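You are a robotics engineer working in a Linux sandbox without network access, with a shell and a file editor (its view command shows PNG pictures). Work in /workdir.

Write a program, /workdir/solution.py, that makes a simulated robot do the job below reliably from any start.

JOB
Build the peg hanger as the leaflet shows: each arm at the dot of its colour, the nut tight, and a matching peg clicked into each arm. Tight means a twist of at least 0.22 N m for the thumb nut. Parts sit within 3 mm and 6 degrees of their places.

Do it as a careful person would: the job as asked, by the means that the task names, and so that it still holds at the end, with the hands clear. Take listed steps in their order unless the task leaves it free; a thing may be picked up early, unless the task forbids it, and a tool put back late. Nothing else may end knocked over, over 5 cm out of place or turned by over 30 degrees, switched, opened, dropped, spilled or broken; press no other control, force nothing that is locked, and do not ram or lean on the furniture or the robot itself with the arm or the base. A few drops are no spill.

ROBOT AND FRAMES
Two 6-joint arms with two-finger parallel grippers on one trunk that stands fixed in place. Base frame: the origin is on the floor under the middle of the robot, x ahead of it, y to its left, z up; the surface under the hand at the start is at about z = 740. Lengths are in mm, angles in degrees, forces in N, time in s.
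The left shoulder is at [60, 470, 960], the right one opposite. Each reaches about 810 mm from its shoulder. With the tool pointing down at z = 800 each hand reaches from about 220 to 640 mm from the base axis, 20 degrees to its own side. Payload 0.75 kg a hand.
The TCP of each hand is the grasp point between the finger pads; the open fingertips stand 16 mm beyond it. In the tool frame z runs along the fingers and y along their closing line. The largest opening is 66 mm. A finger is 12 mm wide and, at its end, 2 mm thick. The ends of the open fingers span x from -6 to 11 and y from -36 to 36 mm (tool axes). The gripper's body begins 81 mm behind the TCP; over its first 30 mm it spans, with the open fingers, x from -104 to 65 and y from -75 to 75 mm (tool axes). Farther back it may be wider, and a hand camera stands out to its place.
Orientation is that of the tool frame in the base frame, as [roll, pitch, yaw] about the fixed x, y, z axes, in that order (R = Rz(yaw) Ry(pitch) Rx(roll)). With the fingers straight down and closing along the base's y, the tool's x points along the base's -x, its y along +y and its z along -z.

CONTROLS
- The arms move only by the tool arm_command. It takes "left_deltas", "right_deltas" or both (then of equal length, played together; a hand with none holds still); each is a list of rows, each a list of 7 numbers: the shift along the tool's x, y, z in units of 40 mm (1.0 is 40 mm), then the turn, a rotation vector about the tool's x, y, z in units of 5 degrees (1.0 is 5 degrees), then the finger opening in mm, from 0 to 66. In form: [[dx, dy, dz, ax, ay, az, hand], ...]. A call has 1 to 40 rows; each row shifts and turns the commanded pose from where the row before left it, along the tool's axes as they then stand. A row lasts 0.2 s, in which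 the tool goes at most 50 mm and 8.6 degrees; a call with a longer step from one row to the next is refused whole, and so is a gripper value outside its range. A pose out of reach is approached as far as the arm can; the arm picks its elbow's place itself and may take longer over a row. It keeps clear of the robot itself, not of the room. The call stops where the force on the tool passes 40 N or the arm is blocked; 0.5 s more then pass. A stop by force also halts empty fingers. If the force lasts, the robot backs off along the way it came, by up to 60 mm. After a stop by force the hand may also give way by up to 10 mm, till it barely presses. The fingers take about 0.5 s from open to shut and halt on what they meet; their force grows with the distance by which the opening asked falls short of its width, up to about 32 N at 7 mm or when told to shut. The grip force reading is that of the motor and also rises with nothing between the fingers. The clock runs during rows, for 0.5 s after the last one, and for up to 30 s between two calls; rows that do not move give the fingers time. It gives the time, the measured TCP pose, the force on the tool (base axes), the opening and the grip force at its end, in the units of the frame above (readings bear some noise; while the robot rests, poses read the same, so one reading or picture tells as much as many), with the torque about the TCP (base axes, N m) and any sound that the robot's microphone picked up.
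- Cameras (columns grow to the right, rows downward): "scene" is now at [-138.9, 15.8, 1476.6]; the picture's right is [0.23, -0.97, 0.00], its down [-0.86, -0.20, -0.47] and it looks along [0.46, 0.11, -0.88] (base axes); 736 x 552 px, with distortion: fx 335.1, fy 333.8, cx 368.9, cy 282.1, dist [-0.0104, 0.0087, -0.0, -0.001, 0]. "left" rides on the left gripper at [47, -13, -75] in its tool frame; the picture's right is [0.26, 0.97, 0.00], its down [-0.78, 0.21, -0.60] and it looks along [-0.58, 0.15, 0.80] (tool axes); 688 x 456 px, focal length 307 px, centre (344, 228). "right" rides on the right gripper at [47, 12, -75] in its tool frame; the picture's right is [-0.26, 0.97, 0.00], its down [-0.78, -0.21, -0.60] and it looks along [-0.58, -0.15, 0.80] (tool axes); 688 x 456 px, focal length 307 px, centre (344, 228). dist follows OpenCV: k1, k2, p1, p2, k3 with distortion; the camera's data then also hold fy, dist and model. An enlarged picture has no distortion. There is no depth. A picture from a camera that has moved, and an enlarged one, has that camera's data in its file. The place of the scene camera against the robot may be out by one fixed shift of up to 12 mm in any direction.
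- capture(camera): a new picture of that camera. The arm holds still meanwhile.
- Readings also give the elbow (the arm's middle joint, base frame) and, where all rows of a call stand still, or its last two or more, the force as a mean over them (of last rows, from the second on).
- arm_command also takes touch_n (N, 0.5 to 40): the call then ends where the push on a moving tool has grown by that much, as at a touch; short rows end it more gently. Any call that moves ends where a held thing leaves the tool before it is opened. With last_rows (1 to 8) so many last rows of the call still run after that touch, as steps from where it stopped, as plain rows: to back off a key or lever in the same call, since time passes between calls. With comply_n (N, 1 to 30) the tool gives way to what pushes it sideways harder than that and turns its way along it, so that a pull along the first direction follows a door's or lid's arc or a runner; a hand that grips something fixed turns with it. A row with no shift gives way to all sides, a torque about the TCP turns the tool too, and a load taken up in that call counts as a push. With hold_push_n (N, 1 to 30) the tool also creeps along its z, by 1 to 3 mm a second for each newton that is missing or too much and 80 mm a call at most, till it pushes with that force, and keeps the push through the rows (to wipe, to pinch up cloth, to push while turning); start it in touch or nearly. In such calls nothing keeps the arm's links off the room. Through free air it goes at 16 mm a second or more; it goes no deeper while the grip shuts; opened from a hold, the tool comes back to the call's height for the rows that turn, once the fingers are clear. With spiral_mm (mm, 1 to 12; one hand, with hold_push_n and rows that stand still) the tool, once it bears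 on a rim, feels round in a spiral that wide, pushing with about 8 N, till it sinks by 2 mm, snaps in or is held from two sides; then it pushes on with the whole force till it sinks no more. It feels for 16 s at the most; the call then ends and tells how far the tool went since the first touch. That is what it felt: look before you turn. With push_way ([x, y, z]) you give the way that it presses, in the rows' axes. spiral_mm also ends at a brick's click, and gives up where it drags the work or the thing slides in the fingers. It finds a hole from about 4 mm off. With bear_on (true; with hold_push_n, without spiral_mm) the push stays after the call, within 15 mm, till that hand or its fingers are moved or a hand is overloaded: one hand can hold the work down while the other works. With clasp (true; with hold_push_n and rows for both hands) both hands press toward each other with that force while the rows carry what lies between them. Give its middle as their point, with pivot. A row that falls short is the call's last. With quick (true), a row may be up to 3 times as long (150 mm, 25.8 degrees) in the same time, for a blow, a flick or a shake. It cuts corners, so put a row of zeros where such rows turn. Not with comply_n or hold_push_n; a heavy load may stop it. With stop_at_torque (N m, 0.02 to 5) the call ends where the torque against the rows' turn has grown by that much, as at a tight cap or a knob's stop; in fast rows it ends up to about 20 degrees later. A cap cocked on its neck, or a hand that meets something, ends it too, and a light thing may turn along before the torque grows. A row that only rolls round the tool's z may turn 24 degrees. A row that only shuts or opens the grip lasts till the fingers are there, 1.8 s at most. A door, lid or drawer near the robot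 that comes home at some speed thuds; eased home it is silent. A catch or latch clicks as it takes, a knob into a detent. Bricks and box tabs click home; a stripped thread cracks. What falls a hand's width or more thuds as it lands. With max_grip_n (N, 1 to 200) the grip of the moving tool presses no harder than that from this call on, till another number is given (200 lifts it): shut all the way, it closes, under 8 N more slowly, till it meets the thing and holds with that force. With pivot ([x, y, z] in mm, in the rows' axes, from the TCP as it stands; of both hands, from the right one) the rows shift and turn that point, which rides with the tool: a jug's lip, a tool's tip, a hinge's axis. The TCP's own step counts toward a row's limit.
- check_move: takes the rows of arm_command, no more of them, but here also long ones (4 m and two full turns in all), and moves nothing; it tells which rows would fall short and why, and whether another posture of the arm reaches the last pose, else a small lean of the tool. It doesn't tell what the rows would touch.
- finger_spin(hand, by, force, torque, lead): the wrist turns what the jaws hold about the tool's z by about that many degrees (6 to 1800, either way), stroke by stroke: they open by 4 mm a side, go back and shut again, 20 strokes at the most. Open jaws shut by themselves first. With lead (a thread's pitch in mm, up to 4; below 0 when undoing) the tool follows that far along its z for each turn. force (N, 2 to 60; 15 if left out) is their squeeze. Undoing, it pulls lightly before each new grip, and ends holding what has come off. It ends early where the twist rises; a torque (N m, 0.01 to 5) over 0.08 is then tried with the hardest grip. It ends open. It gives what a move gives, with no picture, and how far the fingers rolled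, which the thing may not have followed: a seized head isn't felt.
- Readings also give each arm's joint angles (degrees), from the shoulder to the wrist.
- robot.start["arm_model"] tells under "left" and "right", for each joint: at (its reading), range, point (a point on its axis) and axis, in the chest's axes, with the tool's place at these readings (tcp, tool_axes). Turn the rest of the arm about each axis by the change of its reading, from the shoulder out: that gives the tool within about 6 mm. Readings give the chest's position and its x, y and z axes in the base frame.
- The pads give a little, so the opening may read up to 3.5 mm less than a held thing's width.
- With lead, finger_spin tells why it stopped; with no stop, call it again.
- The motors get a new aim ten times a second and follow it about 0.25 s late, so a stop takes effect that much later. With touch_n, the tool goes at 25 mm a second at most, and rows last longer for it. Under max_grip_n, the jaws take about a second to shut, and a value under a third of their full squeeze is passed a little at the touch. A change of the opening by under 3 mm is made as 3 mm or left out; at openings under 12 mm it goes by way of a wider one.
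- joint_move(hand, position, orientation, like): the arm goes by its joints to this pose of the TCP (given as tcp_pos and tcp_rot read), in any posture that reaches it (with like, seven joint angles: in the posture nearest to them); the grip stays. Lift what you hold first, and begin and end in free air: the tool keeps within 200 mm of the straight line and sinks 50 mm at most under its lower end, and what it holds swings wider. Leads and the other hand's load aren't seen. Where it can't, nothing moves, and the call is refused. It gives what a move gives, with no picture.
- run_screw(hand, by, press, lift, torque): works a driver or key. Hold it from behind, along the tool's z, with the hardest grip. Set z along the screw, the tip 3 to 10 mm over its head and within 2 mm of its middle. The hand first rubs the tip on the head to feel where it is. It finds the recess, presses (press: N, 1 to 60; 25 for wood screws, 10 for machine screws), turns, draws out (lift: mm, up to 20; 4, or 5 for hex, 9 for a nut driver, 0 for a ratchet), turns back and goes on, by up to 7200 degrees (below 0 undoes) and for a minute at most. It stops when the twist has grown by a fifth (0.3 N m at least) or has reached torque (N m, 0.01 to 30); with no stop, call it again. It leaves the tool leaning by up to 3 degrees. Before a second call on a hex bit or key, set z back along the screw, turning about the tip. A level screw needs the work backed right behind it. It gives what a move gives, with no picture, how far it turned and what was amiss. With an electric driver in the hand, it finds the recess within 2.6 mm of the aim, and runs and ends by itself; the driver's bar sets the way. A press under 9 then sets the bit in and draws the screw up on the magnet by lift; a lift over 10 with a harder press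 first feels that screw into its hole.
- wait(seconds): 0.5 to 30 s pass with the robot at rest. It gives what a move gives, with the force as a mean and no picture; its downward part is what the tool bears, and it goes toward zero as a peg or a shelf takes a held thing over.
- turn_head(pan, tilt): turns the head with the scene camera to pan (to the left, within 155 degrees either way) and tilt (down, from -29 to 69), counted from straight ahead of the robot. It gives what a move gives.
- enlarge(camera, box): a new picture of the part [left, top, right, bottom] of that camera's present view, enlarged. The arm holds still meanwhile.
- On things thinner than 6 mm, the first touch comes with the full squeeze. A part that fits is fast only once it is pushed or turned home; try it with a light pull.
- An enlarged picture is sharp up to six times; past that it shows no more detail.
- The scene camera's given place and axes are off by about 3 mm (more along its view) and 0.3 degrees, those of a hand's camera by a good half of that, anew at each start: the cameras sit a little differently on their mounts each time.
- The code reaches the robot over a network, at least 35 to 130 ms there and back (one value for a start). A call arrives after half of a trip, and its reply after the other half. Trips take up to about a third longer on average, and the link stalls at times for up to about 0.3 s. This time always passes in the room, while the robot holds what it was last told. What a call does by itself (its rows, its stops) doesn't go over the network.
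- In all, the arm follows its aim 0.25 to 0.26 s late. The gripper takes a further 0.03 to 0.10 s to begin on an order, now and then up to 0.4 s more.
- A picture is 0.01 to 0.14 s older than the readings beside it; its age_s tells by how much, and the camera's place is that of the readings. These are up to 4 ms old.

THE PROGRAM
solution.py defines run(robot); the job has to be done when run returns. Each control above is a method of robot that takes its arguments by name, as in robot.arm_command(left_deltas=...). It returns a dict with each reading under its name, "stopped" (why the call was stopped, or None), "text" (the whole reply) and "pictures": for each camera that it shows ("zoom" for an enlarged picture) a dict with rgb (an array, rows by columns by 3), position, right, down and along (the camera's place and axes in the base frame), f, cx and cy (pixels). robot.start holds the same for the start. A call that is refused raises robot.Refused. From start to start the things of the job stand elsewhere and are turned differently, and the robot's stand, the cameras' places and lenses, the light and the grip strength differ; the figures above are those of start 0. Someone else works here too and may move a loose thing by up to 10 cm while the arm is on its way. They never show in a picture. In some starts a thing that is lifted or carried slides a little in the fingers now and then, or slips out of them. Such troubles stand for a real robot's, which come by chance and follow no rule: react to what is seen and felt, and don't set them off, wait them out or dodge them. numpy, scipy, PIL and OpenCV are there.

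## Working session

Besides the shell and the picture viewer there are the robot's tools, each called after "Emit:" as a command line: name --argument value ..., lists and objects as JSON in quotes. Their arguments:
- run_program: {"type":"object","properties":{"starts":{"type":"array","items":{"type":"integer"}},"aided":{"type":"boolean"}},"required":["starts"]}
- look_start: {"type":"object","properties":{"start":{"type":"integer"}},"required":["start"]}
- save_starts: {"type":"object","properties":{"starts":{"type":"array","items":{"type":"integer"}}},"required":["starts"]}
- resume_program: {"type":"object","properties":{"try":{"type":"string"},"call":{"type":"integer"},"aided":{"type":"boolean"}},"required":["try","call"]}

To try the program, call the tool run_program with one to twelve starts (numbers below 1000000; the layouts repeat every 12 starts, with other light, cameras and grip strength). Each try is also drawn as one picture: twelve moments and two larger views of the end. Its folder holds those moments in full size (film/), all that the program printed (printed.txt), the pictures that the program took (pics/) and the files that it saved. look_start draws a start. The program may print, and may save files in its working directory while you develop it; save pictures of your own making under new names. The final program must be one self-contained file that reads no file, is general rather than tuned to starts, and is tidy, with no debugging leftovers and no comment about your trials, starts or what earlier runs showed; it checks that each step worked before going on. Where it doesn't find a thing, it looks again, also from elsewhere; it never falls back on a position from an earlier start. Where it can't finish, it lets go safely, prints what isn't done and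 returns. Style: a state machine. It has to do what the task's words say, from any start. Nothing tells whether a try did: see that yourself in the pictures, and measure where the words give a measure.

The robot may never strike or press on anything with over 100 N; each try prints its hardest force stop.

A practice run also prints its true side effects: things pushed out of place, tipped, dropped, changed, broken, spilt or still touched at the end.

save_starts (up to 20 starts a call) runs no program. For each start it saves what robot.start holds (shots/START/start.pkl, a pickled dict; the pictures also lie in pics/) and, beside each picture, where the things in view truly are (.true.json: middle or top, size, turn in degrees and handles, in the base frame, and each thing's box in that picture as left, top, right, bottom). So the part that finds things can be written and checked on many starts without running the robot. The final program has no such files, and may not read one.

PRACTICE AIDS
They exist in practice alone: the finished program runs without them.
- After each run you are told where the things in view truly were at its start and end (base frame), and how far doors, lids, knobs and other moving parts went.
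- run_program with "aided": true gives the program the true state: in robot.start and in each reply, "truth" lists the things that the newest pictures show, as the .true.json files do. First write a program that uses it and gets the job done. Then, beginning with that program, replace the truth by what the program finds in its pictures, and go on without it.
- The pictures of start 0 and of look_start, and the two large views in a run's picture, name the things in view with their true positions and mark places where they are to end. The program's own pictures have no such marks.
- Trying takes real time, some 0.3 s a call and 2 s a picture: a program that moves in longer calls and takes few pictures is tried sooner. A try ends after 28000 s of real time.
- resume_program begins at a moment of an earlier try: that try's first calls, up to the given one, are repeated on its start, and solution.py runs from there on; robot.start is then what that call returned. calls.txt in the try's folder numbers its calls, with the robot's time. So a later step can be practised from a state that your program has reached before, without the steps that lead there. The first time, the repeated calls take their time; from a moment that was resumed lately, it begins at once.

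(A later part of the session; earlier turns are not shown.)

```bash
cd /workdir; cat src/40_hand.py src/50_planning.py
```

```text
# ---------------------------------------------------------------- driving one arm

class Setback(Exception):
    """A step did not work out; the state machine looks again and goes on from what it sees."""


def between(a, b, share):
    """The pose part of the way from a to b, along a straight line."""
    turn = rot(share * unrot(b[:3, :3] @ a[:3, :3].T))
    return pose(turn @ a[:3, :3], a[:3, 3] + share * (b[:3, 3] - a[:3, 3]))


def row_count(a, b, shift=47.0, turn=8.3):
    step = twist(inverse(a) @ b)
    return max(1, int(np.ceil(max(norm(step[:3]) / shift, norm(step[3:]) / turn))))


def backed(tool, back, up=0.0):
    """A tool pose drawn back along the fingers and lifted."""
    return shifted(tool, up * UP - back * tool[:3, 2])


class Hand:
    """One arm. Poses and joint angles are true ones: the readings corrected by the calibration.

    The joints are soft and stick, so the motors' `aim` leads them by a modelled lag plus a learnt `bias`.
    A stop or a row that falls short moves the aim by an unknown amount; the hand is then `adrift`.
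    A held part is the `load`; `hold` is its pose in the tool frame.
    """

    STIFFNESS = np.array([200.0, 250.0, 330.0, 65.0, 60.0, 10.0])
    REVERSAL_COST = np.array([0.2, 9.0, 4.0, 0.2, 0.3, 0.1])
    FOREARM = Shape([box((-32, 32), (-32, 32), (-20, Links.FOREARM + 20))])

    def __init__(self, robot, side):
        self.robot, self.side, self.gripper = robot, side, Gripper(side)
        self.model, self.links = Links(side), Links(side)
        self.offsets, self.bias, self.way = np.zeros((3, 6))
        self.opening, self.load, self.hold, self.sounds = WIDEST, None, None, ""
        self.read(robot.start)
        self.aim, self.adrift = self.model.forward(self.reading), True
        self.parking = self.model.solve(pose(tool_axes(55 * self.links.sign, 54), (400, -400 * self.links.sign, 1020)))

    def read(self, reply):
        """Take the joint readings, refined by the finer reading of the tool's pose."""
        angles = np.delete(reply[self.side + "_joint angles"], 2)
        axes = Rotation.from_euler("xyz", reply[self.side + "_tcp_rot"], degrees=True).as_matrix()
        frame, slopes = self.model.forward(angles), self.model.jacobian(angles)
        miss = np.r_[reply[self.side + "_tcp_pos"] - frame[:3, 3], unrot(axes @ frame[:3, :3].T)]
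        weighted = slopes.T / np.repeat([0.1, 0.06], 3) ** 2
        self.reading = angles + np.linalg.solve(weighted @ slopes + np.eye(6) / 0.05 ** 2, weighted @ miss)
        self.width = reply[self.side + "_grip_width"]
        self.force = np.array(reply[self.side + "_ft_force"])
        self.moment = np.array(reply[self.side + "_moment"])
        self.reply = reply
        self.sounds += str(reply.get("heard", ""))
        if self.load:
            self.load.frame = self.frame @ self.hold

    @property
    def angles(self):
        return self.reading + self.offsets

    @property
    def frame(self):
        return self.links.forward(self.angles)

    @property
    def bodies(self):
        forearm = self.FOREARM, self.links.chain(self.angles)[1]
        return self.gripper.bodies(self.frame, self.width + 1) + [forearm]

    @property
    def tip(self):
        """The leading point of the load, in the tool frame."""
        return apply(self.hold, self.load.tip)

    @property
    def gripping(self):
        return self.load is not None and self.opening == 0 and self.width > 4

    def correction(self, reading):
        """The motion that takes a pose as read to the true one."""
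        return self.links.forward(reading + self.offsets) @ inverse(self.model.forward(reading))

    def solve(self, frame):
        angles = self.links.solve(frame)
        if self.links.room(angles) < -8:
            raise Setback(f"the {self.side} hand cannot reach that far")
        return angles

    def send(self, aims, openings=None, **options):
        """Play motor aims, one row each or more where a step is too long. Returns why it stopped, or None."""
        rows = []
        for aim, opening in zip(aims, openings or [self.opening] * len(aims)):
            start, count = self.aim, 1 if options.get("quick") else row_count(self.aim, aim)
            for index in range(count):
                target = between(start, aim, (index + 1) / count)
                step = twist(inverse(self.aim) @ target).round(7)
                rows.append([*(step[:3] / 40).tolist(), *(step[3:] / 5).tolist(), float(opening)])
                self.aim, self.opening = target, opening
        stopped = None
        while rows and not stopped:
            self.read(self.robot.arm_command(**{self.side + "_deltas": rows[:40]}, **options))
            rows, stopped = rows[40:], self.reply["stopped"]
            self.adrift |= bool(stopped) or "out of reach" in self.reply["text"]
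        if stopped:
            self.aim = self.model.forward(self.reading + 0.6 * self.links.lag(self.angles, 0))
        return stopped

    def move(self, aims, openings=None, **options):
        stopped = self.send(aims, openings, **options)
        if stopped:
            raise Setback(f"the {self.side} hand was {stopped}")

    def aim_for(self, angles, way):
        """The motor aim that brings the joints, moving that way, to these angles."""
        lead = angles - self.offsets + self.links.lag(angles, way) + self.bias
        lead[2] = max(lead[2], Links.STRAIGHT + 8)
        return self.model.forward(lead)

    def learn(self, moved):
        """Update the bias from where the joints have come to rest in free air."""
        gap = self.model.solve(self.aim) - self.reading
        low, high = gap - self.links.lag(self.angles, 1), gap - self.links.lag(self.angles, -1)
        at_edge = (np.abs(self.way) == 1) & (moved * self.way > 0.03)
        self.bias = np.nan_to_num(np.where(at_edge, np.where(self.way > 0, low, high), np.clip(self.bias, low, high)))

    def aims_along(self, path):
        self.bias, aims = np.zeros(6), []
        for previous, angles in zip([self.angles] + path, path):
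            self.way = np.clip((angles - previous) / 0.12, -1, 1)
            aims.append(self.aim_for(angles, self.way))
        return aims

    def follow(self, path, rest=0):
        """Move through free air along a path of joint angles."""
        aims = self.aims_along(path)
        self.move(aims + aims[-1:] * rest)
        self.learn(self.way)
        if self.adrift or np.abs(self.bias).max() > 2.5:
            self.anchor(path[-1])

    def line(self, start, goal, step=20.0):
        """Joint angles along the straight line between two poses."""
        count = row_count(start, goal, step, step / 4)
        return [self.solve(between(start, goal, (index + 1) / count)) for index in range(count)]

    def spaced(self, path):
        """A dense path of joint angles, thinned out to one point a row."""
        frames = self.links.forward(path)
        shifts = np.linalg.norm(np.diff(frames[:, :3, 3], axis=0), axis=1)
        turned = np.degrees(np.linalg.norm(np.diff(frames[:, :3, :3], axis=0), axis=(1, 2)) / np.sqrt(2))
        rows = np.r_[0, np.cumsum(np.max([shifts / 44, turned / 7.8, np.abs(np.diff(path, axis=0)).max(1) / 12], 0))]
        marks = np.linspace(0, rows[-1], int(rows[-1]) + 2)[1:]
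        return list(np.column_stack([np.interp(marks, rows, joint) for joint in path.T]))

    def route(self, room, start, goal):
        """A path between two postures that arches over the obstacles, with whatever the hand holds."""
        cloud = self.gripper.cloud(max(self.opening, self.width))
        if self.load:
            cloud = np.vstack([cloud, apply(self.hold, self.load.points)])
        shares = np.linspace(0, 1, 49)[:, None]
        best, best_clearance = None, -np.inf
        for arch, delay in ((0, 0), (4, 0), (9, 0.5), (15, 0.8), (22, 1), (32, 1)):
            path = start + (shares - delay * sin(360 * shares) / (2 * np.pi)) * (goal - start)
            path[:, 1] -= arch * sin(180 * shares[:, 0])
            frames = self.links.forward(path)
            points, places = apply_all(frames, cloud), frames[:, :3, 3]
            close = np.linalg.norm(places[:, None] - places[[0, -1]], axis=2).min(1) < 25
            clearance = np.where(close, room.clearance(points, 0) + 1, room.clearance(points, 2))[1:-1].min()
            if clearance > best_clearance:
                best, best_clearance = path, clearance
            if clearance > 0:
                break
        if best_clearance < -10:
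            raise Setback(f"the {self.side} hand has no clear way")
        return self.spaced(best)

    def travel(self, room, goal, leave=(), arrive=None, rest=1):
        """Go through the tool poses `leave`, over to the posture `goal`, and straight on to the pose `arrive`."""
        path = [self.angles]
        for frame in leave:
            path += self.line(self.links.forward(path[-1]), frame)
        if self.adrift and leave:
            self.follow(path[1:])
            path = [self.angles]
        path += self.route(room, path[-1], goal)
        if arrive is not None:
            path += self.line(self.links.forward(goal), arrive, 15)
        self.follow(path[1:], rest)

    def reachable(self, frames):
        return [frame for frame in frames if self.links.room(self.links.solve(frame)) > -6]

    def anchor(self, angles):
        """Go to joint angles in free air by an absolute move, which also tells where the motors' aim is."""
        self.bias, self.way = np.zeros((2, 6))
        aim = self.aim_for(angles, self.way)
        self.read(self.robot.joint_move(
            hand=self.side, position=aim[:3, 3].tolist(), like=np.insert(angles, 2, 0).tolist(),
            orientation=Rotation.from_matrix(aim[:3, :3]).as_euler("xyz", degrees=True).tolist()))
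        self.aim, self.adrift = aim, False

    def slopes_at(self, point):
        """The Jacobian of a point of the tool."""
        slopes = self.links.jacobian(self.angles)
        slopes[:3] += np.radians(np.cross(slopes[3:].T, self.frame[:3, :3] @ point).T)
        return slopes

    def miss(self, goal, point):
        return np.r_[apply(goal, point) - apply(self.frame, point), unrot(goal[:3, :3] @ self.frame[:3, :3].T)]

    def nudge(self, goal, point, touching=False):
        """One small step that brings a point of the tool to its place in a goal pose.

        The big joints stick most, so they turn back only where the others cannot make up for them.
        """
        slack = np.array([0.25, 0.25, 0.8, 0.7, 0.7, 0.7])
        slopes, miss = self.slopes_at(point) / slack[:, None], self.miss(goal, point) / slack
        options = []
        for frozen in ([], [1], [2], [1, 2]):
            free = slopes * ~np.isin(np.arange(6), frozen)
            step = np.linalg.solve(free.T @ free + 0.05 * np.eye(6), free.T @ miss)
            options.append((norm(slopes @ step - miss) ** 2 + self.REVERSAL_COST @ (step * self.way < -0.02), step))
        step = min(options, key=lambda option: option[0])[1]
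        self.way = np.where(np.abs(step) > 0.02, np.sign(step), self.way)
        before = self.angles
        self.move([self.aim_for(before + step, self.way)])
        if not touching:
            self.learn(self.angles - before)

    def steer(self, goal, point, level, height, tries=4):
        """Nudge until a point is within a level distance and a height of its place. Returns whether it is."""
        for remaining in range(tries, -1, -1):
            miss = self.miss(goal, point)
            if norm(miss[:2]) < level and abs(miss[2]) < height and norm(miss[3:]) < 2:
                return True
            if remaining:
                self.nudge(goal, point)
        return False

    def press(self, goal, point, force):
        """Push down with a point of the tool, keeping the tool straight over or under a goal pose."""
        def posture():
            return self.solve(raised(goal, -self.miss(goal, point)[2]))

        give = np.degrees(-force * np.degrees(0.001) * self.slopes_at(point)[2] / self.STIFFNESS)
        self.way = np.array([0, min(force, 1), 0, 0, 0, 0])
        aim = self.aim_for(posture() + give, self.way)
        self.move([between(self.aim, aim, 0.5), aim])
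        self.bias = np.clip(self.bias + 0.5 * (posture() - self.angles), -1.5, 1.5)

    def feel(self, force):
        """Press the load on a rim and feel round for the hole."""
        self.send([self.aim] * 2, hold_push_n=force, spiral_mm=4, push_way=(-UP @ self.aim[:3, :3]).tolist())
        self.adrift = True

    def stroke(self, path, wide, tight):
        """Swing back along a path with open fingers, then grip and swing forward again, all in one go."""
        aims = self.aims_along(path[-2::-1] + path[1:])
        back, forth = aims[:len(path) - 1], aims[len(path) - 1:]
        pause = [raised(self.aim, 0.1), self.aim], [back[-1], raised(back[-1], 0.1), back[-1]]
        self.move(pause[0] + back + pause[1] + forth, [wide] * (len(back) + 3) + [tight] * (len(forth) + 2), quick=True)

    def set_fingers(self, opening, **options):
        self.move([self.aim], [opening], **options)


# ---------------------------------------------------------------- choosing hands and grips

class Hold:
    """A hand at a part that has some pose, with one of the part's grips, which it may come at with a `skew`."""

    def __init__(self, hand, grip, frame, cost, skew=(0, 0)):
        self.hand, self.grip, self.frame, self.cost, self.skew = hand, grip, frame, cost, skew
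        self.key, self.free = (hand.side, id(grip)), None
        self.opening = min(grip.opening + 0.5 * abs(skew[0]) + 0.1 * abs(skew[1]), WIDEST)

    def tool_at(self, frame):
        return frame @ self.grip.askew(*self.skew)

    @property
    def tool(self):
        return self.tool_at(self.frame)


def strain(links, angles):
    """How badly a posture suits fine work: stretched, near a joint limit or twisted."""
    room = links.room(angles)
    stretch = np.maximum(60 + Links.STRAIGHT - angles[..., 2], 0) / 17
    cost = (stretch ** 2 + (np.maximum(28 - angles[..., 4], 0) / 12) ** 2 + (np.maximum(9 - room, 0) / 6) ** 2
            + np.abs(angles[..., 3]) / 120 + np.abs(angles[..., 5]) / 150)
    return np.where(room > 1.5, cost, np.inf)


class Planner:
    """Finds the way of one part to a goal: in one hand, by way of the table, or from hand to hand."""

    SPOTS = [(x, y) for x in (305, 360, 420) for y in range(-240, 241, 60)]
    MEETING = (370, 0, 960)
    SKEWS = [(yaw, roll) for yaw in (0, 14, -14, 27, -27) for roll in (0, 16, -16)][1:]

    def __init__(self, hands, room, part, failed=()):
        self.hands, self.room, self.part, self.failed = hands, room, part, failed

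    def holds(self, frames, costs=0.0, among=None, skew=(0, 0)):
        """The holds within reach at some poses of the part, cheapest first; `among` limits hands and grips."""
        frames, found = np.array(frames), []
        for hand in self.hands.values():
            grips = self.part.grips if among is None else [hold.grip for hold in among.values() if hold.hand is hand]
            if grips and len(frames):
                tools = frames[:, None] @ np.array([grip.askew(*skew) for grip in grips])
                cost = strain(hand.links, hand.links.solve(tools)) + np.reshape(costs, (-1, 1))
                cost += [2 * self.failed.count((hand.side, id(grip))) for grip in grips]
                found += [Hold(hand, grips[g], frames[f], cost[f, g], skew) for f, g in np.argwhere(cost < 20)]
        return sorted(found, key=lambda hold: hold.cost)

    def free(self, hold):
        """Whether the hand fits there, open and shut, and can lift from there."""
        if hold.free is None:
            hand, tool = hold.hand, hold.tool
            hold.free = (all(self.room.hand_clearance(hand.gripper, tool, opening)[0] >= 0
                             for opening in (hold.opening, hold.grip.width))
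                         and hand.links.room(hand.links.solve(raised(tool, 45))) > -2)
            if hold.free and any(hold.skew):
                cloud = apply(inverse(hold.frame) @ tool, hand.gripper.cloud(hold.opening))
                hold.free = self.part.shape.distance(cloud).min() > 2.5
        return hold.free

    def best_of_each(self, holds):
        """For each hand and grip, the cheapest hold that is free."""
        best = {}
        for hold in holds:
            if hold.key not in best and self.free(hold):
                best[hold.key] = hold
        return best

    def linked(self, frames, ends):
        """For each pose of the part, the (cost, hold there, end) that lead on to one of the ends, cheapest first."""
        links = {frame.tobytes(): [] for frame in frames}
        for hold in self.holds(frames, among=ends):
            end = ends[hold.key]
            links[hold.frame.tobytes()].append((hold.cost + hold.grip.cost + end.cost, hold, end))
        return [sorted(links[frame.tobytes()], key=lambda link: link[0]) for frame in frames]

    def direct(self, takes, puts):
        for key in takes.keys() & puts.keys():
            yield takes[key].cost + takes[key].grip.cost + puts[key].cost, [takes[key], puts[key]]

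    def table_poses(self, rests):
        part = self.part
        frames = [part.laid(rest, yaw, spot, TABLE) for rest in rests for spot in self.SPOTS for yaw in range(0, 360, 20)]
        points = apply_all(np.array(frames), part.points[::5])
        return [frame for frame, height in zip(frames, self.room.height(points, 2).max(1)) if height < TABLE + 15]

    def by_table(self, takes, puts):
        frames = self.table_poses(self.part.rests[:1])
        pairs = [(downs, ups) for downs, ups in zip(self.linked(frames, takes), self.linked(frames, puts)) if downs and ups]
        for downs, ups in sorted(pairs, key=lambda pair: pair[0][0][0] + pair[1][0][0])[:25]:
            down, up = (next((link for link in links if self.free(link[1])), None) for links in (downs, ups))
            if down and up:
                yield down[0] + up[0] + 4, [down[2], down[1], up[1], up[2]]

    def apart(self, giver, taker):
        """Whether two hands can hold the part together, the one coming and the other leaving."""
        for back_giver, back_taker in ((0, 0), (0, 15), (0, 40), (15, 0), (40, 0)):
            cloud = apply(backed(taker.grip.frame, back_taker), taker.hand.gripper.cloud(taker.grip.opening))
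            for opening in (giver.grip.width, giver.grip.opening):
                bodies = giver.hand.gripper.bodies(backed(giver.grip.frame, back_giver), opening)
                for (shape, frame), margin in zip(bodies, (7, 7, 22)):
                    if shape.distance(apply(inverse(frame), cloud)).min() < margin:
                        return False
        return True

    def by_hand(self, takes, puts):
        frames = [pose(rot_z(yaw) @ rest, self.MEETING) for yaw in range(0, 360, 15) for rest in self.part.airs]
        pairs = {}
        for gives, gets in zip(self.linked(frames, takes), self.linked(frames, puts)):
            for give, get in itertools.product(gives, gets):
                key, cost = (give[1].key, get[1].key), give[0] + get[0] + 5
                if give[1].hand is not get[1].hand and cost < pairs.get(key, (np.inf,))[0]:
                    pairs[key] = cost, [give[2], give[1], get[1], get[2]]
        for cost, holds in sorted(pairs.values(), key=lambda pair: pair[0]):
            give, get = holds[1:3]
            facing = (give.tool[1, 2] - get.tool[1, 2]) * give.hand.links.sign > 0.6
            if facing and norm(give.grip.point - get.grip.point) > 15 and self.apart(give, get):
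                yield cost, holds

    def by_relay(self, takes, puts):
        """Ways from one hand to the other and back."""
        relays = [Hold(hand, grip, None, 0) for hand in self.hands.values() for grip in self.part.grips]
        for cost, holds in itertools.islice(self.by_hand({hold.key: hold for hold in relays}, puts), 12):
            for first_cost, first in itertools.islice(self.by_hand(takes, {holds[1].key: holds[0]}), 1):
                yield first_cost + cost, first[:3] + holds[1:]

    def aside(self, hand):
        """The hold in which a hand lays its load down on a free part of the table, however it grips it."""
        hold = Hold(hand, Grip(apply(inverse(hand.hold), PINCH), hand.hold[:3, :3].T, hand.width + 1.3, 0), None, 0)
        for drop in (0, 8, 20, 40):
            for rest in self.part.rests:
                frames = [raised(frame, drop) for frame in self.table_poses([rest])]
                for best in self.best_of_each(self.holds(frames, among={hold.key: hold})).values():
                    return best
        raise Setback(f"there is no place to put the {self.part.name} down")

    def plan(self, goals, costs):
        """The cheapest (cost, holds): one to take and one to put, and two more between them for each change of grip."""
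        takes = self.best_of_each(self.holds([self.part.frame]))
        puts = self.best_of_each(self.holds(goals, costs))
        puts = {key: hold for key, hold in puts.items() if hold.grip.precise}
        best = (np.inf, None)

        def better(plans):
            return min([best, *plans], key=lambda plan: plan[0])

        best = better(self.direct(takes, puts))
        if isinstance(self.part, Peg):
            if best[0] > 6:
                best = better(itertools.islice(self.by_hand(takes, puts), 1))
            if best[0] > 22:
                best = better(itertools.islice(self.by_relay(takes, puts), 2))
        elif lean_of(self.part.frame) > 45:
            upright_again = self.best_of_each(self.holds(self.table_poses(self.part.rests[:1])))
            best = better(itertools.islice(self.by_hand(takes, upright_again), 1))
        elif best[0] > 6:
            best = better(self.by_table(takes, puts))
            if best[0] > 14 and isinstance(self.part, Arm):
                askew = [hold for skew in self.SKEWS
                         for hold in self.holds([self.part.frame], 1 + abs(skew[0]) / 14 + abs(skew[1]) / 8, skew=skew)]
                best = better(self.by_table(self.best_of_each(sorted(askew, key=lambda hold: hold.cost)), puts))
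        return best


# ---------------------------------------------------------------- the places that the leaflet gives the parts

class Seat:
    """A place for one part on the hub or on a seated arm, filled in a step of the leaflet.

    `entry` is how far above its place the part starts to go in; `bite` further down it is surely in.
    """

    def __init__(self, step, kind, colour, base, local, entry, bite):
        self.step, self.kind, self.colour, self.name = step, kind, colour, kind(colour).name
        self.base, self.local, self.entry, self.bite = base, local, entry, bite
        self.part, self.done = None, False

    @property
    def host(self):
        return self.base.part if isinstance(self.base, Seat) else self.base

    @property
    def frame(self):
        frame = (self.host or self.base).frame @ self.local
        return upright(heading(frame), frame[:3, 3])

    def takes(self, part):
        return isinstance(part, self.kind) and part.colour == self.colour

    def gap(self, part):
        """How far the part's tip is above its place."""
        return apply(part.frame, part.tip)[2] - apply(self.frame, part.tip)[2]

    def offset(self, part):
        """How far the part's tip is beside its place."""
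        return norm((apply(part.frame, part.tip) - apply(self.frame, part.tip))[:2])

    def bites(self, part):
        return self.gap(part) < self.entry - self.bite

    def plugged(self, part):
        """Whether a peg's pin is in this socket. It sticks there: pulling the peg would lift the hanger."""
        return self.kind is Peg and self.bites(part) and self.offset(part) < 7

    def holds(self, part):
        highest = Nut.THREAD + 2.5 if self.kind is Nut else 1.6
        return -2 < self.gap(part) < highest and self.offset(part) < 2.5 and lean_of(part.frame) < 5

    def goals(self):
        """The poses in which the part may be let go, and what each costs."""
        if self.kind is Arm:
            return [self.frame, raised(self.frame, 7.8), raised(self.frame, 7.8) @ pose(rot_y(-4))], [0, 1, 2]
        yaws = np.arange(0, {Peg: 360, Nut: 45, Disc: 15}[self.kind], 7.5)
        frames = [self.frame @ upright(yaw, Nut.THREAD * (self.kind is Nut) * UP) for yaw in yaws]
        return frames, [2.5 * (self.kind is Peg and yaw % 180 > 0) for yaw in yaws]


def seats_on(hub, colours):
    arms = [Seat(2 if colour in COLOURS[:2] else 3, Arm, colour, hub, upright(45 * k, rot_z(45 * k) @ SLOT), -SLOT[2], 3)
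            for k, colour in enumerate(colours)]
    pegs = [Seat(arm.step + 4, Peg, arm.colour, arm, pose(None, Arm.SOCKET), Peg.PIN, 2) for arm in arms]
    disc = Seat(4, Disc, "dark", hub, np.eye(4), STUD_TOP, 3)
    nut = Seat(5, Nut, "teal", disc, pose(None, Disc.HEIGHT * UP), STUD_TOP - Disc.HEIGHT, 3)
    return sorted(arms + [disc, nut] + pegs, key=lambda seat: (seat.step, -seat.frame[0, 3]))
```

```bash
cd /workdir; cat src/70_job.py
```

```text
# ---------------------------------------------------------------- the state machine

class Job:
    """Each state is a method that does one step, checks it and returns the next state.

    find_fixtures -> calibrate -> survey -> choose (-> search) -> take (-> set_down | hand_over) -> insert
    -> lower | screw -> tighten | click -> let_go -> check -> choose ... -> review -> finish.
    Any setback leads to recover, and from there to survey.
    """

    PATIENCE = 8
    TWIST = 0.55

    def __init__(self, robot):
        self.robot = robot
        self.hands = {side: Hand(robot, side) for side in ("left", "right")}
        self.eyes = Eyes(robot, self.hands)
        self.world = self.seat = self.part = self.attitude = self.rest = self.turner = None
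        self.holds, self.leave, self.failed = [], [], []
        self.setbacks, self.searched, self.tight = 0, False, False

    def run(self, state):
        while state:
            try:
                state = state()
            except (Setback, self.robot.Refused) as setback:
                print("Setback:", setback)
                self.setbacks += 1
                self.failed += [hold.key for hold in self.holds[:2]]
                state = self.recover if self.setbacks < self.PATIENCE and self.world else self.finish

    # ------------------------------------------------------------ looking round

    def find_fixtures(self):
        for hand in self.hands.values():
            hand.anchor(hand.parking)
        for pan, tilt in ((0, 48), (0, 44), (6, 52), (-6, 52)):
            self.robot.turn_head(pan=pan, tilt=tilt)
            whole = self.eyes.capture("scene")
            view = self.eyes.zoom("scene", find_stand(whole)[None], 50)
            found = find_hub(view)
            if found:
                hub, colours = found
                fit = fit_shape([(view, [])], hub_shape(colours), hub, (15, 15, 15, 3, 3, 5))
                hub = self.eyes.calibrate(view, fit, fit.frame)
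                self.world = World(self.eyes, self.hands, hub, colours, find_leaflet(whole, hub, [(stand_shape(), hub)]))
                return self.calibrate
        return self.finish

    def calibrate(self):
        """Look at the hub with each hand's camera from several postures, to learn where the hands truly are."""
        hub, room = self.world.hub, self.world.room()
        for hand in self.hands.values():
            for index, angles in enumerate([*self.viewpoints(hand), hand.parking]):
                hand.travel(room, angles, rest=2)
                view = self.eyes.zoom(hand.side, hub.frame[None, :3, 3], 72 if index == 0 else 43)
                start = slide_search(view, hub.shape, hub.frame, 50 if index == 0 else 22)[0]
                fit = fit_shape([(view, [])], hub.shape, start, (15, 15, 15, 4, 4, 4))
                if fit.good(0.75):
                    hub.frame = self.world.stand.frame = self.eyes.calibrate(view, fit, hub.frame)
        return self.survey

    def viewpoints(self, hand):
        """Postures from which a hand's camera sees the hub, with the wrist turned in different ways."""
        middle = self.world.hub.frame[:3, 3]
        sight = self.eyes.seat(hand.side)[:3, 3], unit([-0.33, -0.08 * hand.links.sign, 0.94])
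        for swing, least_tilt, spin, distance in ((0, 28, 0, 300), (28, 42, 0, 180), (15, 40, 60, 190),
                                                  (-15, 40, -60, 190), (-28, 42, 0, 170)):
            for tilt in range(least_tilt, least_tilt + 25, 3):
                axes = tool_axes(bearing(middle - hand.links.shoulder) + swing, tilt) @ rot_z(spin)
                place = middle - axes @ (sight[0] + distance * sight[1])
                angles = hand.links.solve(pose(axes, np.maximum(place, (0, -1000, HUB_TOP + 65))))
                if hand.links.room(angles) > 2:
                    yield angles
                    break

    def survey(self):
        self.world.survey(1)
        self.world.survey(-1)
        return self.choose

    def search(self):
        """Look over the table again, from elsewhere, with the hands' cameras."""
        self.searched = True
        for hand in self.hands.values():
            for swing, reach in ((-10, 300), (22, 520), (42, 520), (55, 260)):
                azimuth = swing * hand.links.sign
                place = hand.links.shoulder + rot_z(azimuth) @ (reach, 0, 45)
                hand.travel(self.world.room(), hand.solve(pose(tool_axes(azimuth, 10), place)), rest=2)
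                self.world.discover(self.eyes.capture(hand.side))
            hand.travel(self.world.room(), hand.parking)
        return self.survey

    def choose(self):
        """Pick a seat of the leaflet's present step, a part for it and the way to bring it there."""
        world = self.world
        empty = [seat for seat in world.seats if not seat.done]
        if world.nut.done and not self.tight:
            return self.screw
        if not empty:
            return self.finish
        for self.seat in [seat for seat in empty if seat.step == empty[0].step]:
            parts = [self.seat.part] if self.seat.part else filter(self.seat.takes, world.loose)
            plans = [(*Planner(self.hands, world.room(part), part, self.failed).plan(*self.seat.goals()), part)
                     for part in parts]
            _, holds, self.part = min(plans, key=lambda plan: plan[0], default=(0, None, None))
            if holds:
                self.holds = holds
                return self.take
        print(f"No {self.seat.name} is in sight and within reach.")
        return self.finish if self.searched else self.search

    # ------------------------------------------------------------ taking and regripping

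    def standoff(self, hold):
        """A pose near a hold from which the hand's camera sees the part."""
        room, hand = self.world.room(), hold.hand
        for back, up in ((28, 22), (14, 32), (0, 45), (24, 45), (10, 60), (0, 80)):
            tool = backed(hold.tool, back, up)
            clearance = room.clearance(apply(tool, hand.gripper.cloud(hand.opening)), 2)
            if clearance > -3 and hand.links.room(hand.links.solve(tool)) > -2:
                break
        return tool

    def take(self):
        hold, part = self.holds[0], self.part
        hand = hold.hand
        hand.opening = min(hold.opening + 8, WIDEST)
        standoff = self.standoff(hold)
        hand.travel(self.world.room(), hand.solve(raised(standoff, 15)), arrive=standoff)
        self.world.look_closely(hand, part)
        tool = hold.tool_at(part.frame)
        above = raised(tool, max(24, part.corners[:, 2].max() - tool[2, 3] + 20))
        hand.opening = hold.opening
        hand.follow(hand.line(hand.frame, above) + hand.line(above, raised(tool, 10), 8))
        hand.nudge(raised(tool, 4), PINCH)
        hand.steer(tool, PINCH, 1.0, 0.8)
        self.grasp(hand, hold.grip)
        if self.seat.part is part:
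            self.seat.part = None
            self.world.loose.append(part)
        if self.seat.plugged(part):
            self.holds = [hold, hold]
            return self.click
        return self.onward(self.way_out(hand))

    def grasp(self, hand, grip):
        """Shut the fingers on the part, which they centre and square between them."""
        part = self.part
        hand.set_fingers(0)
        if not -4.5 < hand.width - grip.width < 2:
            raise Setback(f"the {hand.side} hand missed the {part.name}")
        for other in self.hands.values():
            other.load = None
        hold = inverse(hand.frame) @ part.frame
        axes = turn_onto(hold[:3, :3] @ grip.frame[:3, 1], (0, 1, 0)) @ hold[:3, :3]
        hand.load, hand.sounds = part, ""
        hand.hold = pose(axes, apply(hold, grip.point) * (1, 0, 1) - axes @ grip.point)
        part.frame = hand.frame @ hand.hold

    def way_out(self, hand):
        """Tool poses that lift a load, drawing it out from under the stand's rim first if need be."""
        outward = (hand.load.corners - self.world.stand.frame[:3, 3]) * [1, 1, 0]
        nearest = outward[np.linalg.norm(outward, axis=1).argmin()]
        under = hand.load.middle[2] < TABLE + 25 and norm(nearest) < STAND_RADIUS + 16
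        shift = unit(nearest) * (STAND_RADIUS + 18 - norm(nearest)) * under
        steps = [(0, 5), (0, 12), (0, 26), (1, 26), (1, 45), (1, 80)][:6 if isinstance(hand.load, Peg) else 5]
        return hand.reachable([shifted(hand.frame, shift * share + height * UP) for share, height in steps])

    def onward(self, leave):
        """The state that brings the held part to the next hold, leaving by some tool poses."""
        self.leave = leave
        if self.holds[1].frame[2, 3] < HUB_TOP + STAND_FLOOR:
            return self.set_down
        return self.insert if len(self.holds) == 2 else self.hand_over

    def carry(self, hand, frame):
        """Bring the load to a pose, from above."""
        tool = frame @ inverse(hand.hold)
        hand.travel(self.world.room(), hand.solve(raised(tool, 20)), self.leave, tool)

    def release(self, hand, opening):
        hand.set_fingers(opening)
        hand.load = None

    def withdraw(self, hand):
        """Draw an empty hand clear and park it: back from a part in the air, else upward."""
        room = self.world.room()
        if hand.frame[2, 3] > HUB_TOP + 100:
            frames = [backed(hand.frame, back) for back in (8, 20, 50)]
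        else:
            frames = [raised(hand.frame, height) for height in (6, 15, 45, 70)]
            if room.clearance(apply(frames[2], hand.gripper.cloud(hand.opening)), 2) > 0:
                frames.pop()
        hand.travel(room, hand.parking, hand.reachable(frames), rest=0)
        hand.anchor(hand.parking)

    def lay(self, hold):
        hand, part = hold.hand, hold.hand.load
        self.carry(hand, raised(hold.frame, 22))
        tool = hold.frame @ inverse(hand.hold)
        hand.follow(hand.line(hand.frame, raised(tool, 5), 8))
        hand.nudge(raised(tool, -2), PINCH, touching=True)
        self.release(hand, hold.grip.opening)
        part.frame = part.laid(hold.frame[:3, :3], 0, part.middle, TABLE)

    def set_down(self):
        """Lay the part on the table, to take it again with another grip."""
        hand = self.holds[1].hand
        self.lay(self.holds[1])
        self.holds = self.holds[2:]
        if self.holds and self.holds[0].hand is hand:
            hand.follow(hand.line(hand.frame, raised(hand.frame, 45)))
        else:
            self.withdraw(hand)
        return self.take if self.holds else self.survey

    def hand_over(self):
        """Pass the part to the other hand in the air."""
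        give, get = self.holds[1:3]
        giver, taker, part, room = give.hand, get.hand, self.part, self.world.room()
        giver.travel(room, giver.solve(give.frame @ inverse(giver.hold)), self.leave, rest=2)
        taker.opening = get.opening
        tool = get.tool_at(part.frame)
        taker.travel(room, taker.solve(backed(tool, 60)), arrive=backed(tool, 35))
        self.world.look_closely(taker, part)
        giver.hold, tool = inverse(giver.frame) @ part.frame, get.tool_at(part.frame)
        taker.follow(taker.line(taker.frame, backed(tool, 18)) + taker.line(backed(tool, 18), backed(tool, 3), 6))
        taker.steer(tool, PINCH, 0.8, 0.8)
        self.grasp(taker, get.grip)
        self.release(giver, give.opening)
        self.withdraw(giver)
        self.holds = self.holds[2:]
        return self.onward([])

    # ------------------------------------------------------------ putting parts in

    def at_height(self, height):
        """The tool pose that holds the part in line with its seat, this high above its place."""
        hold = self.holds[1]
        frame = self.seat.frame @ pose(self.attitude, height * UP)
        return frame @ inverse(hold.hand.hold)

    def insert(self):
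        """Line the part up over its seat by sight and lower it in; where it lands on the rim, feel for the hole."""
        hold, seat, part, room = self.holds[1], self.seat, self.part, self.world.room()
        hand, goal = hold.hand, inverse(seat.frame) @ hold.frame
        self.attitude, self.rest = goal[:3, :3], goal[2, 3]
        self.carry(hand, seat.frame @ pose(self.attitude, (seat.entry + 16) * UP))
        for _ in range(4):
            self.world.locate(hand, seat)
            if room.hand_clearance(hand.gripper, self.at_height(self.rest), hand.width)[0] < -6:
                raise Setback(f"the {part.name} sits too askew in the {hand.side} hand")
            hand.follow(hand.line(hand.frame, self.at_height(seat.entry + 8), 6))
            hand.nudge(self.at_height(seat.entry + 5), hand.tip)
            self.world.locate(hand, seat)
            hand.steer(self.at_height(seat.entry + 2), hand.tip, 0.6, 1.0, 3)
            for depth in (5, 7):
                if not seat.bites(part):
                    hand.nudge(self.at_height(seat.entry - depth), hand.tip, touching=True)
            if seat.kind is Peg:
                hand.press(self.at_height(0), hand.tip, 3)
            if not seat.bites(part):
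                hand.feel(2)
            if seat.plugged(part):
                return self.click
            if seat.bites(part):
                self.world.locate(hand, seat)
            if seat.bites(part) and seat.offset(part) < 2.5:
                return self.click if seat.kind is Peg else self.lower
            hand.follow(hand.line(hand.frame, raised(hand.frame, seat.entry + 14 - seat.gap(part)), 6))
        raise Setback(f"the {part.name} does not go in")

    def lower(self):
        hand = self.holds[1].hand
        for _ in range(5):
            gap = self.seat.gap(self.part)
            if gap > self.rest + 1.5:
                hand.nudge(self.at_height(max(gap - 10, self.rest - 2)), hand.tip, touching=True)
        return self.let_go

    def plumb(self, hand):
        """The tool pose in which the held peg stands upright with its tip where it is."""
        frame, tip = self.part.frame, self.part.tip
        axes = turn_onto(frame[:3, 2], UP) @ frame[:3, :3]
        return pose(axes, apply(frame, tip) - axes @ tip) @ inverse(hand.hold)

    def square(self, hand):
        """Look at a plugged peg and set it upright under a light push, until it is."""
        for _ in range(3):
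            hand.press(self.plumb(hand), hand.tip, 5)
            self.world.locate(hand, self.seat)
            if lean_of(self.part.frame) < 2.5:
                break

    def click(self):
        """Push a peg straight down, harder and harder, until it clicks; it may swing in the fingers meanwhile."""
        hand, seat, part = self.holds[1].hand, self.seat, self.part
        if hand.adrift:
            hand.anchor(hand.angles)
        for _ in range(3):
            goal = self.plumb(hand)
            for force in (7, 11, 15, 19, 23, 26, 29):
                if "snap" not in hand.sounds and seat.gap(part) > -3.5 and norm(hand.miss(goal, hand.tip)[:2]) < 6:
                    hand.press(goal, hand.tip, force)
            self.square(hand)
            if "snap" in hand.sounds or seat.gap(part) < 0.6:
                break
        hand.press(hand.frame, hand.tip, 0)
        return self.let_go

    def let_go(self):
        hold = self.holds[1]
        self.release(hold.hand, hold.opening)
        self.world.loose.remove(self.part)
        self.seat.part = self.part
        self.withdraw(hold.hand)
        return self.check

    def check(self):
        if self.seat.kind is Peg:
            self.world.realign()
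        if not self.verify(self.seat):
            raise Setback(f"the {self.seat.name} is not home")
        self.holds, self.failed, self.setbacks, self.searched = [], [], 0, False
        return self.choose

    def verify(self, seat):
        """Whether a seat's part is home. One that is not there at all is struck off."""
        if not self.world.inspect(seat):
            seat.part = None
        seat.done = seat.part is not None and seat.holds(seat.part)
        return seat.done

    # ------------------------------------------------------------ turning the nut

    def swing(self, hand, tilt, count):
        """The tool poses of a stroke that turns the nut clockwise by one lobe."""
        seat = self.world.nut
        middle = seat.frame[:3, 3] + max(seat.gap(seat.part), 0) * UP
        azimuths = bearing(middle - hand.links.shoulder) + np.linspace(22.5, -22.5, count)
        grip = Grip((1, 0, 10), tool_axes(0, tilt), 0, 0)
        return np.array([upright(azimuth, middle) @ grip.frame for azimuth in azimuths])

    def screw(self):
        """Run the nut down with a grip so light that it slips before the thread can suffer."""
        seat = self.world.nut

        def effort(way):
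            return strain(way[0].links, way[0].links.solve(self.swing(*way, 5))).max() + abs(way[1] - 38) / 30

        hand, tilt = self.turner = min(itertools.product(self.hands.values(), range(26, 55, 4)), key=effort)
        hand.opening, tool = 54, self.swing(hand, tilt, 2)[-1]
        hand.travel(self.world.room(), hand.solve(raised(tool, 30)), arrive=tool)
        for stroke in range(int(8 * seat.gap(seat.part) / Nut.PITCH)):
            if stroke % 12 == 11:
                hand.set_fingers(54)
                hand.anchor(hand.angles)
            hand.stroke([hand.solve(tool) for tool in self.swing(hand, tilt, 4)], 54, 32.5)
            seat.part.frame = raised(seat.part.frame, -Nut.PITCH / 8)
            if hand.moment[2] > 0.3:
                break
        return self.tighten

    def tighten(self):
        """Turn on with the full grip, in small steps, until the wrist feels twice the twist that is asked."""
        (hand, tilt), seat = self.turner, self.world.nut
        tools, twisted = self.swing(hand, tilt, 8), False
        for _ in range(12):
            hand.set_fingers(54)
            hand.follow([hand.solve(tool) for tool in tools[-2::-1]], 1)
            hand.nudge(tools[0], PINCH)
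            hand.set_fingers(0)
            if hand.width < 30:
                raise Setback(f"the {hand.side} hand missed the nut")
            for aim in hand.aims_along([hand.solve(tool) for tool in tools[1:]]):
                if not twisted:
                    hand.move([aim])
                    twisted = hand.moment[2] > self.TWIST
            if twisted:
                break
        hand.set_fingers(54)
        self.withdraw(hand)
        self.world.realign()
        self.tight = self.verify(seat) and twisted and seat.gap(seat.part) < 2.5
        if not self.tight:
            raise Setback("the nut is not tight")
        return self.choose

    # ------------------------------------------------------------ getting out of trouble

    def clear_hands(self):
        """Open the empty hands, put down what is still held, and park both."""
        for hand in sorted(self.hands.values(), key=lambda hand: hand.gripping):
            if hand.gripping and self.seat.plugged(hand.load):
                self.let_go()
            elif hand.gripping:
                self.leave = self.way_out(hand)
                self.lay(Planner(self.hands, self.world.room(), hand.load).aside(hand))
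            elif hand.opening == 0:
                if hand.load in self.world.loose:
                    self.world.loose.remove(hand.load)
                self.release(hand, min(hand.width + 12, WIDEST))
            if np.abs(hand.angles - hand.parking).max() > 5:
                self.withdraw(hand)

    def recover(self):
        self.clear_hands()
        self.holds = []
        for seat in self.world.seats:
            if seat.part and not seat.done:
                self.verify(seat)
        return self.survey

    def finish(self):
        if self.world is None:
            print("Not done: the hub was not found, so nothing was built.")
            return None
        try:
            self.clear_hands()
        except (Setback, self.robot.Refused) as setback:
            print("Could not clear the hands:", setback)
        missing = [f"{seat.name} (step {seat.step})" for seat in self.world.seats if not seat.done]
        missing += ["tightening the nut (step 5)"] * (not self.tight)
        print("Not done: " + ", ".join(missing) if missing else "The peg hanger is built.")
        return None


def run(robot):
    job = Job(robot)
    job.run(job.find_fixtures)
```

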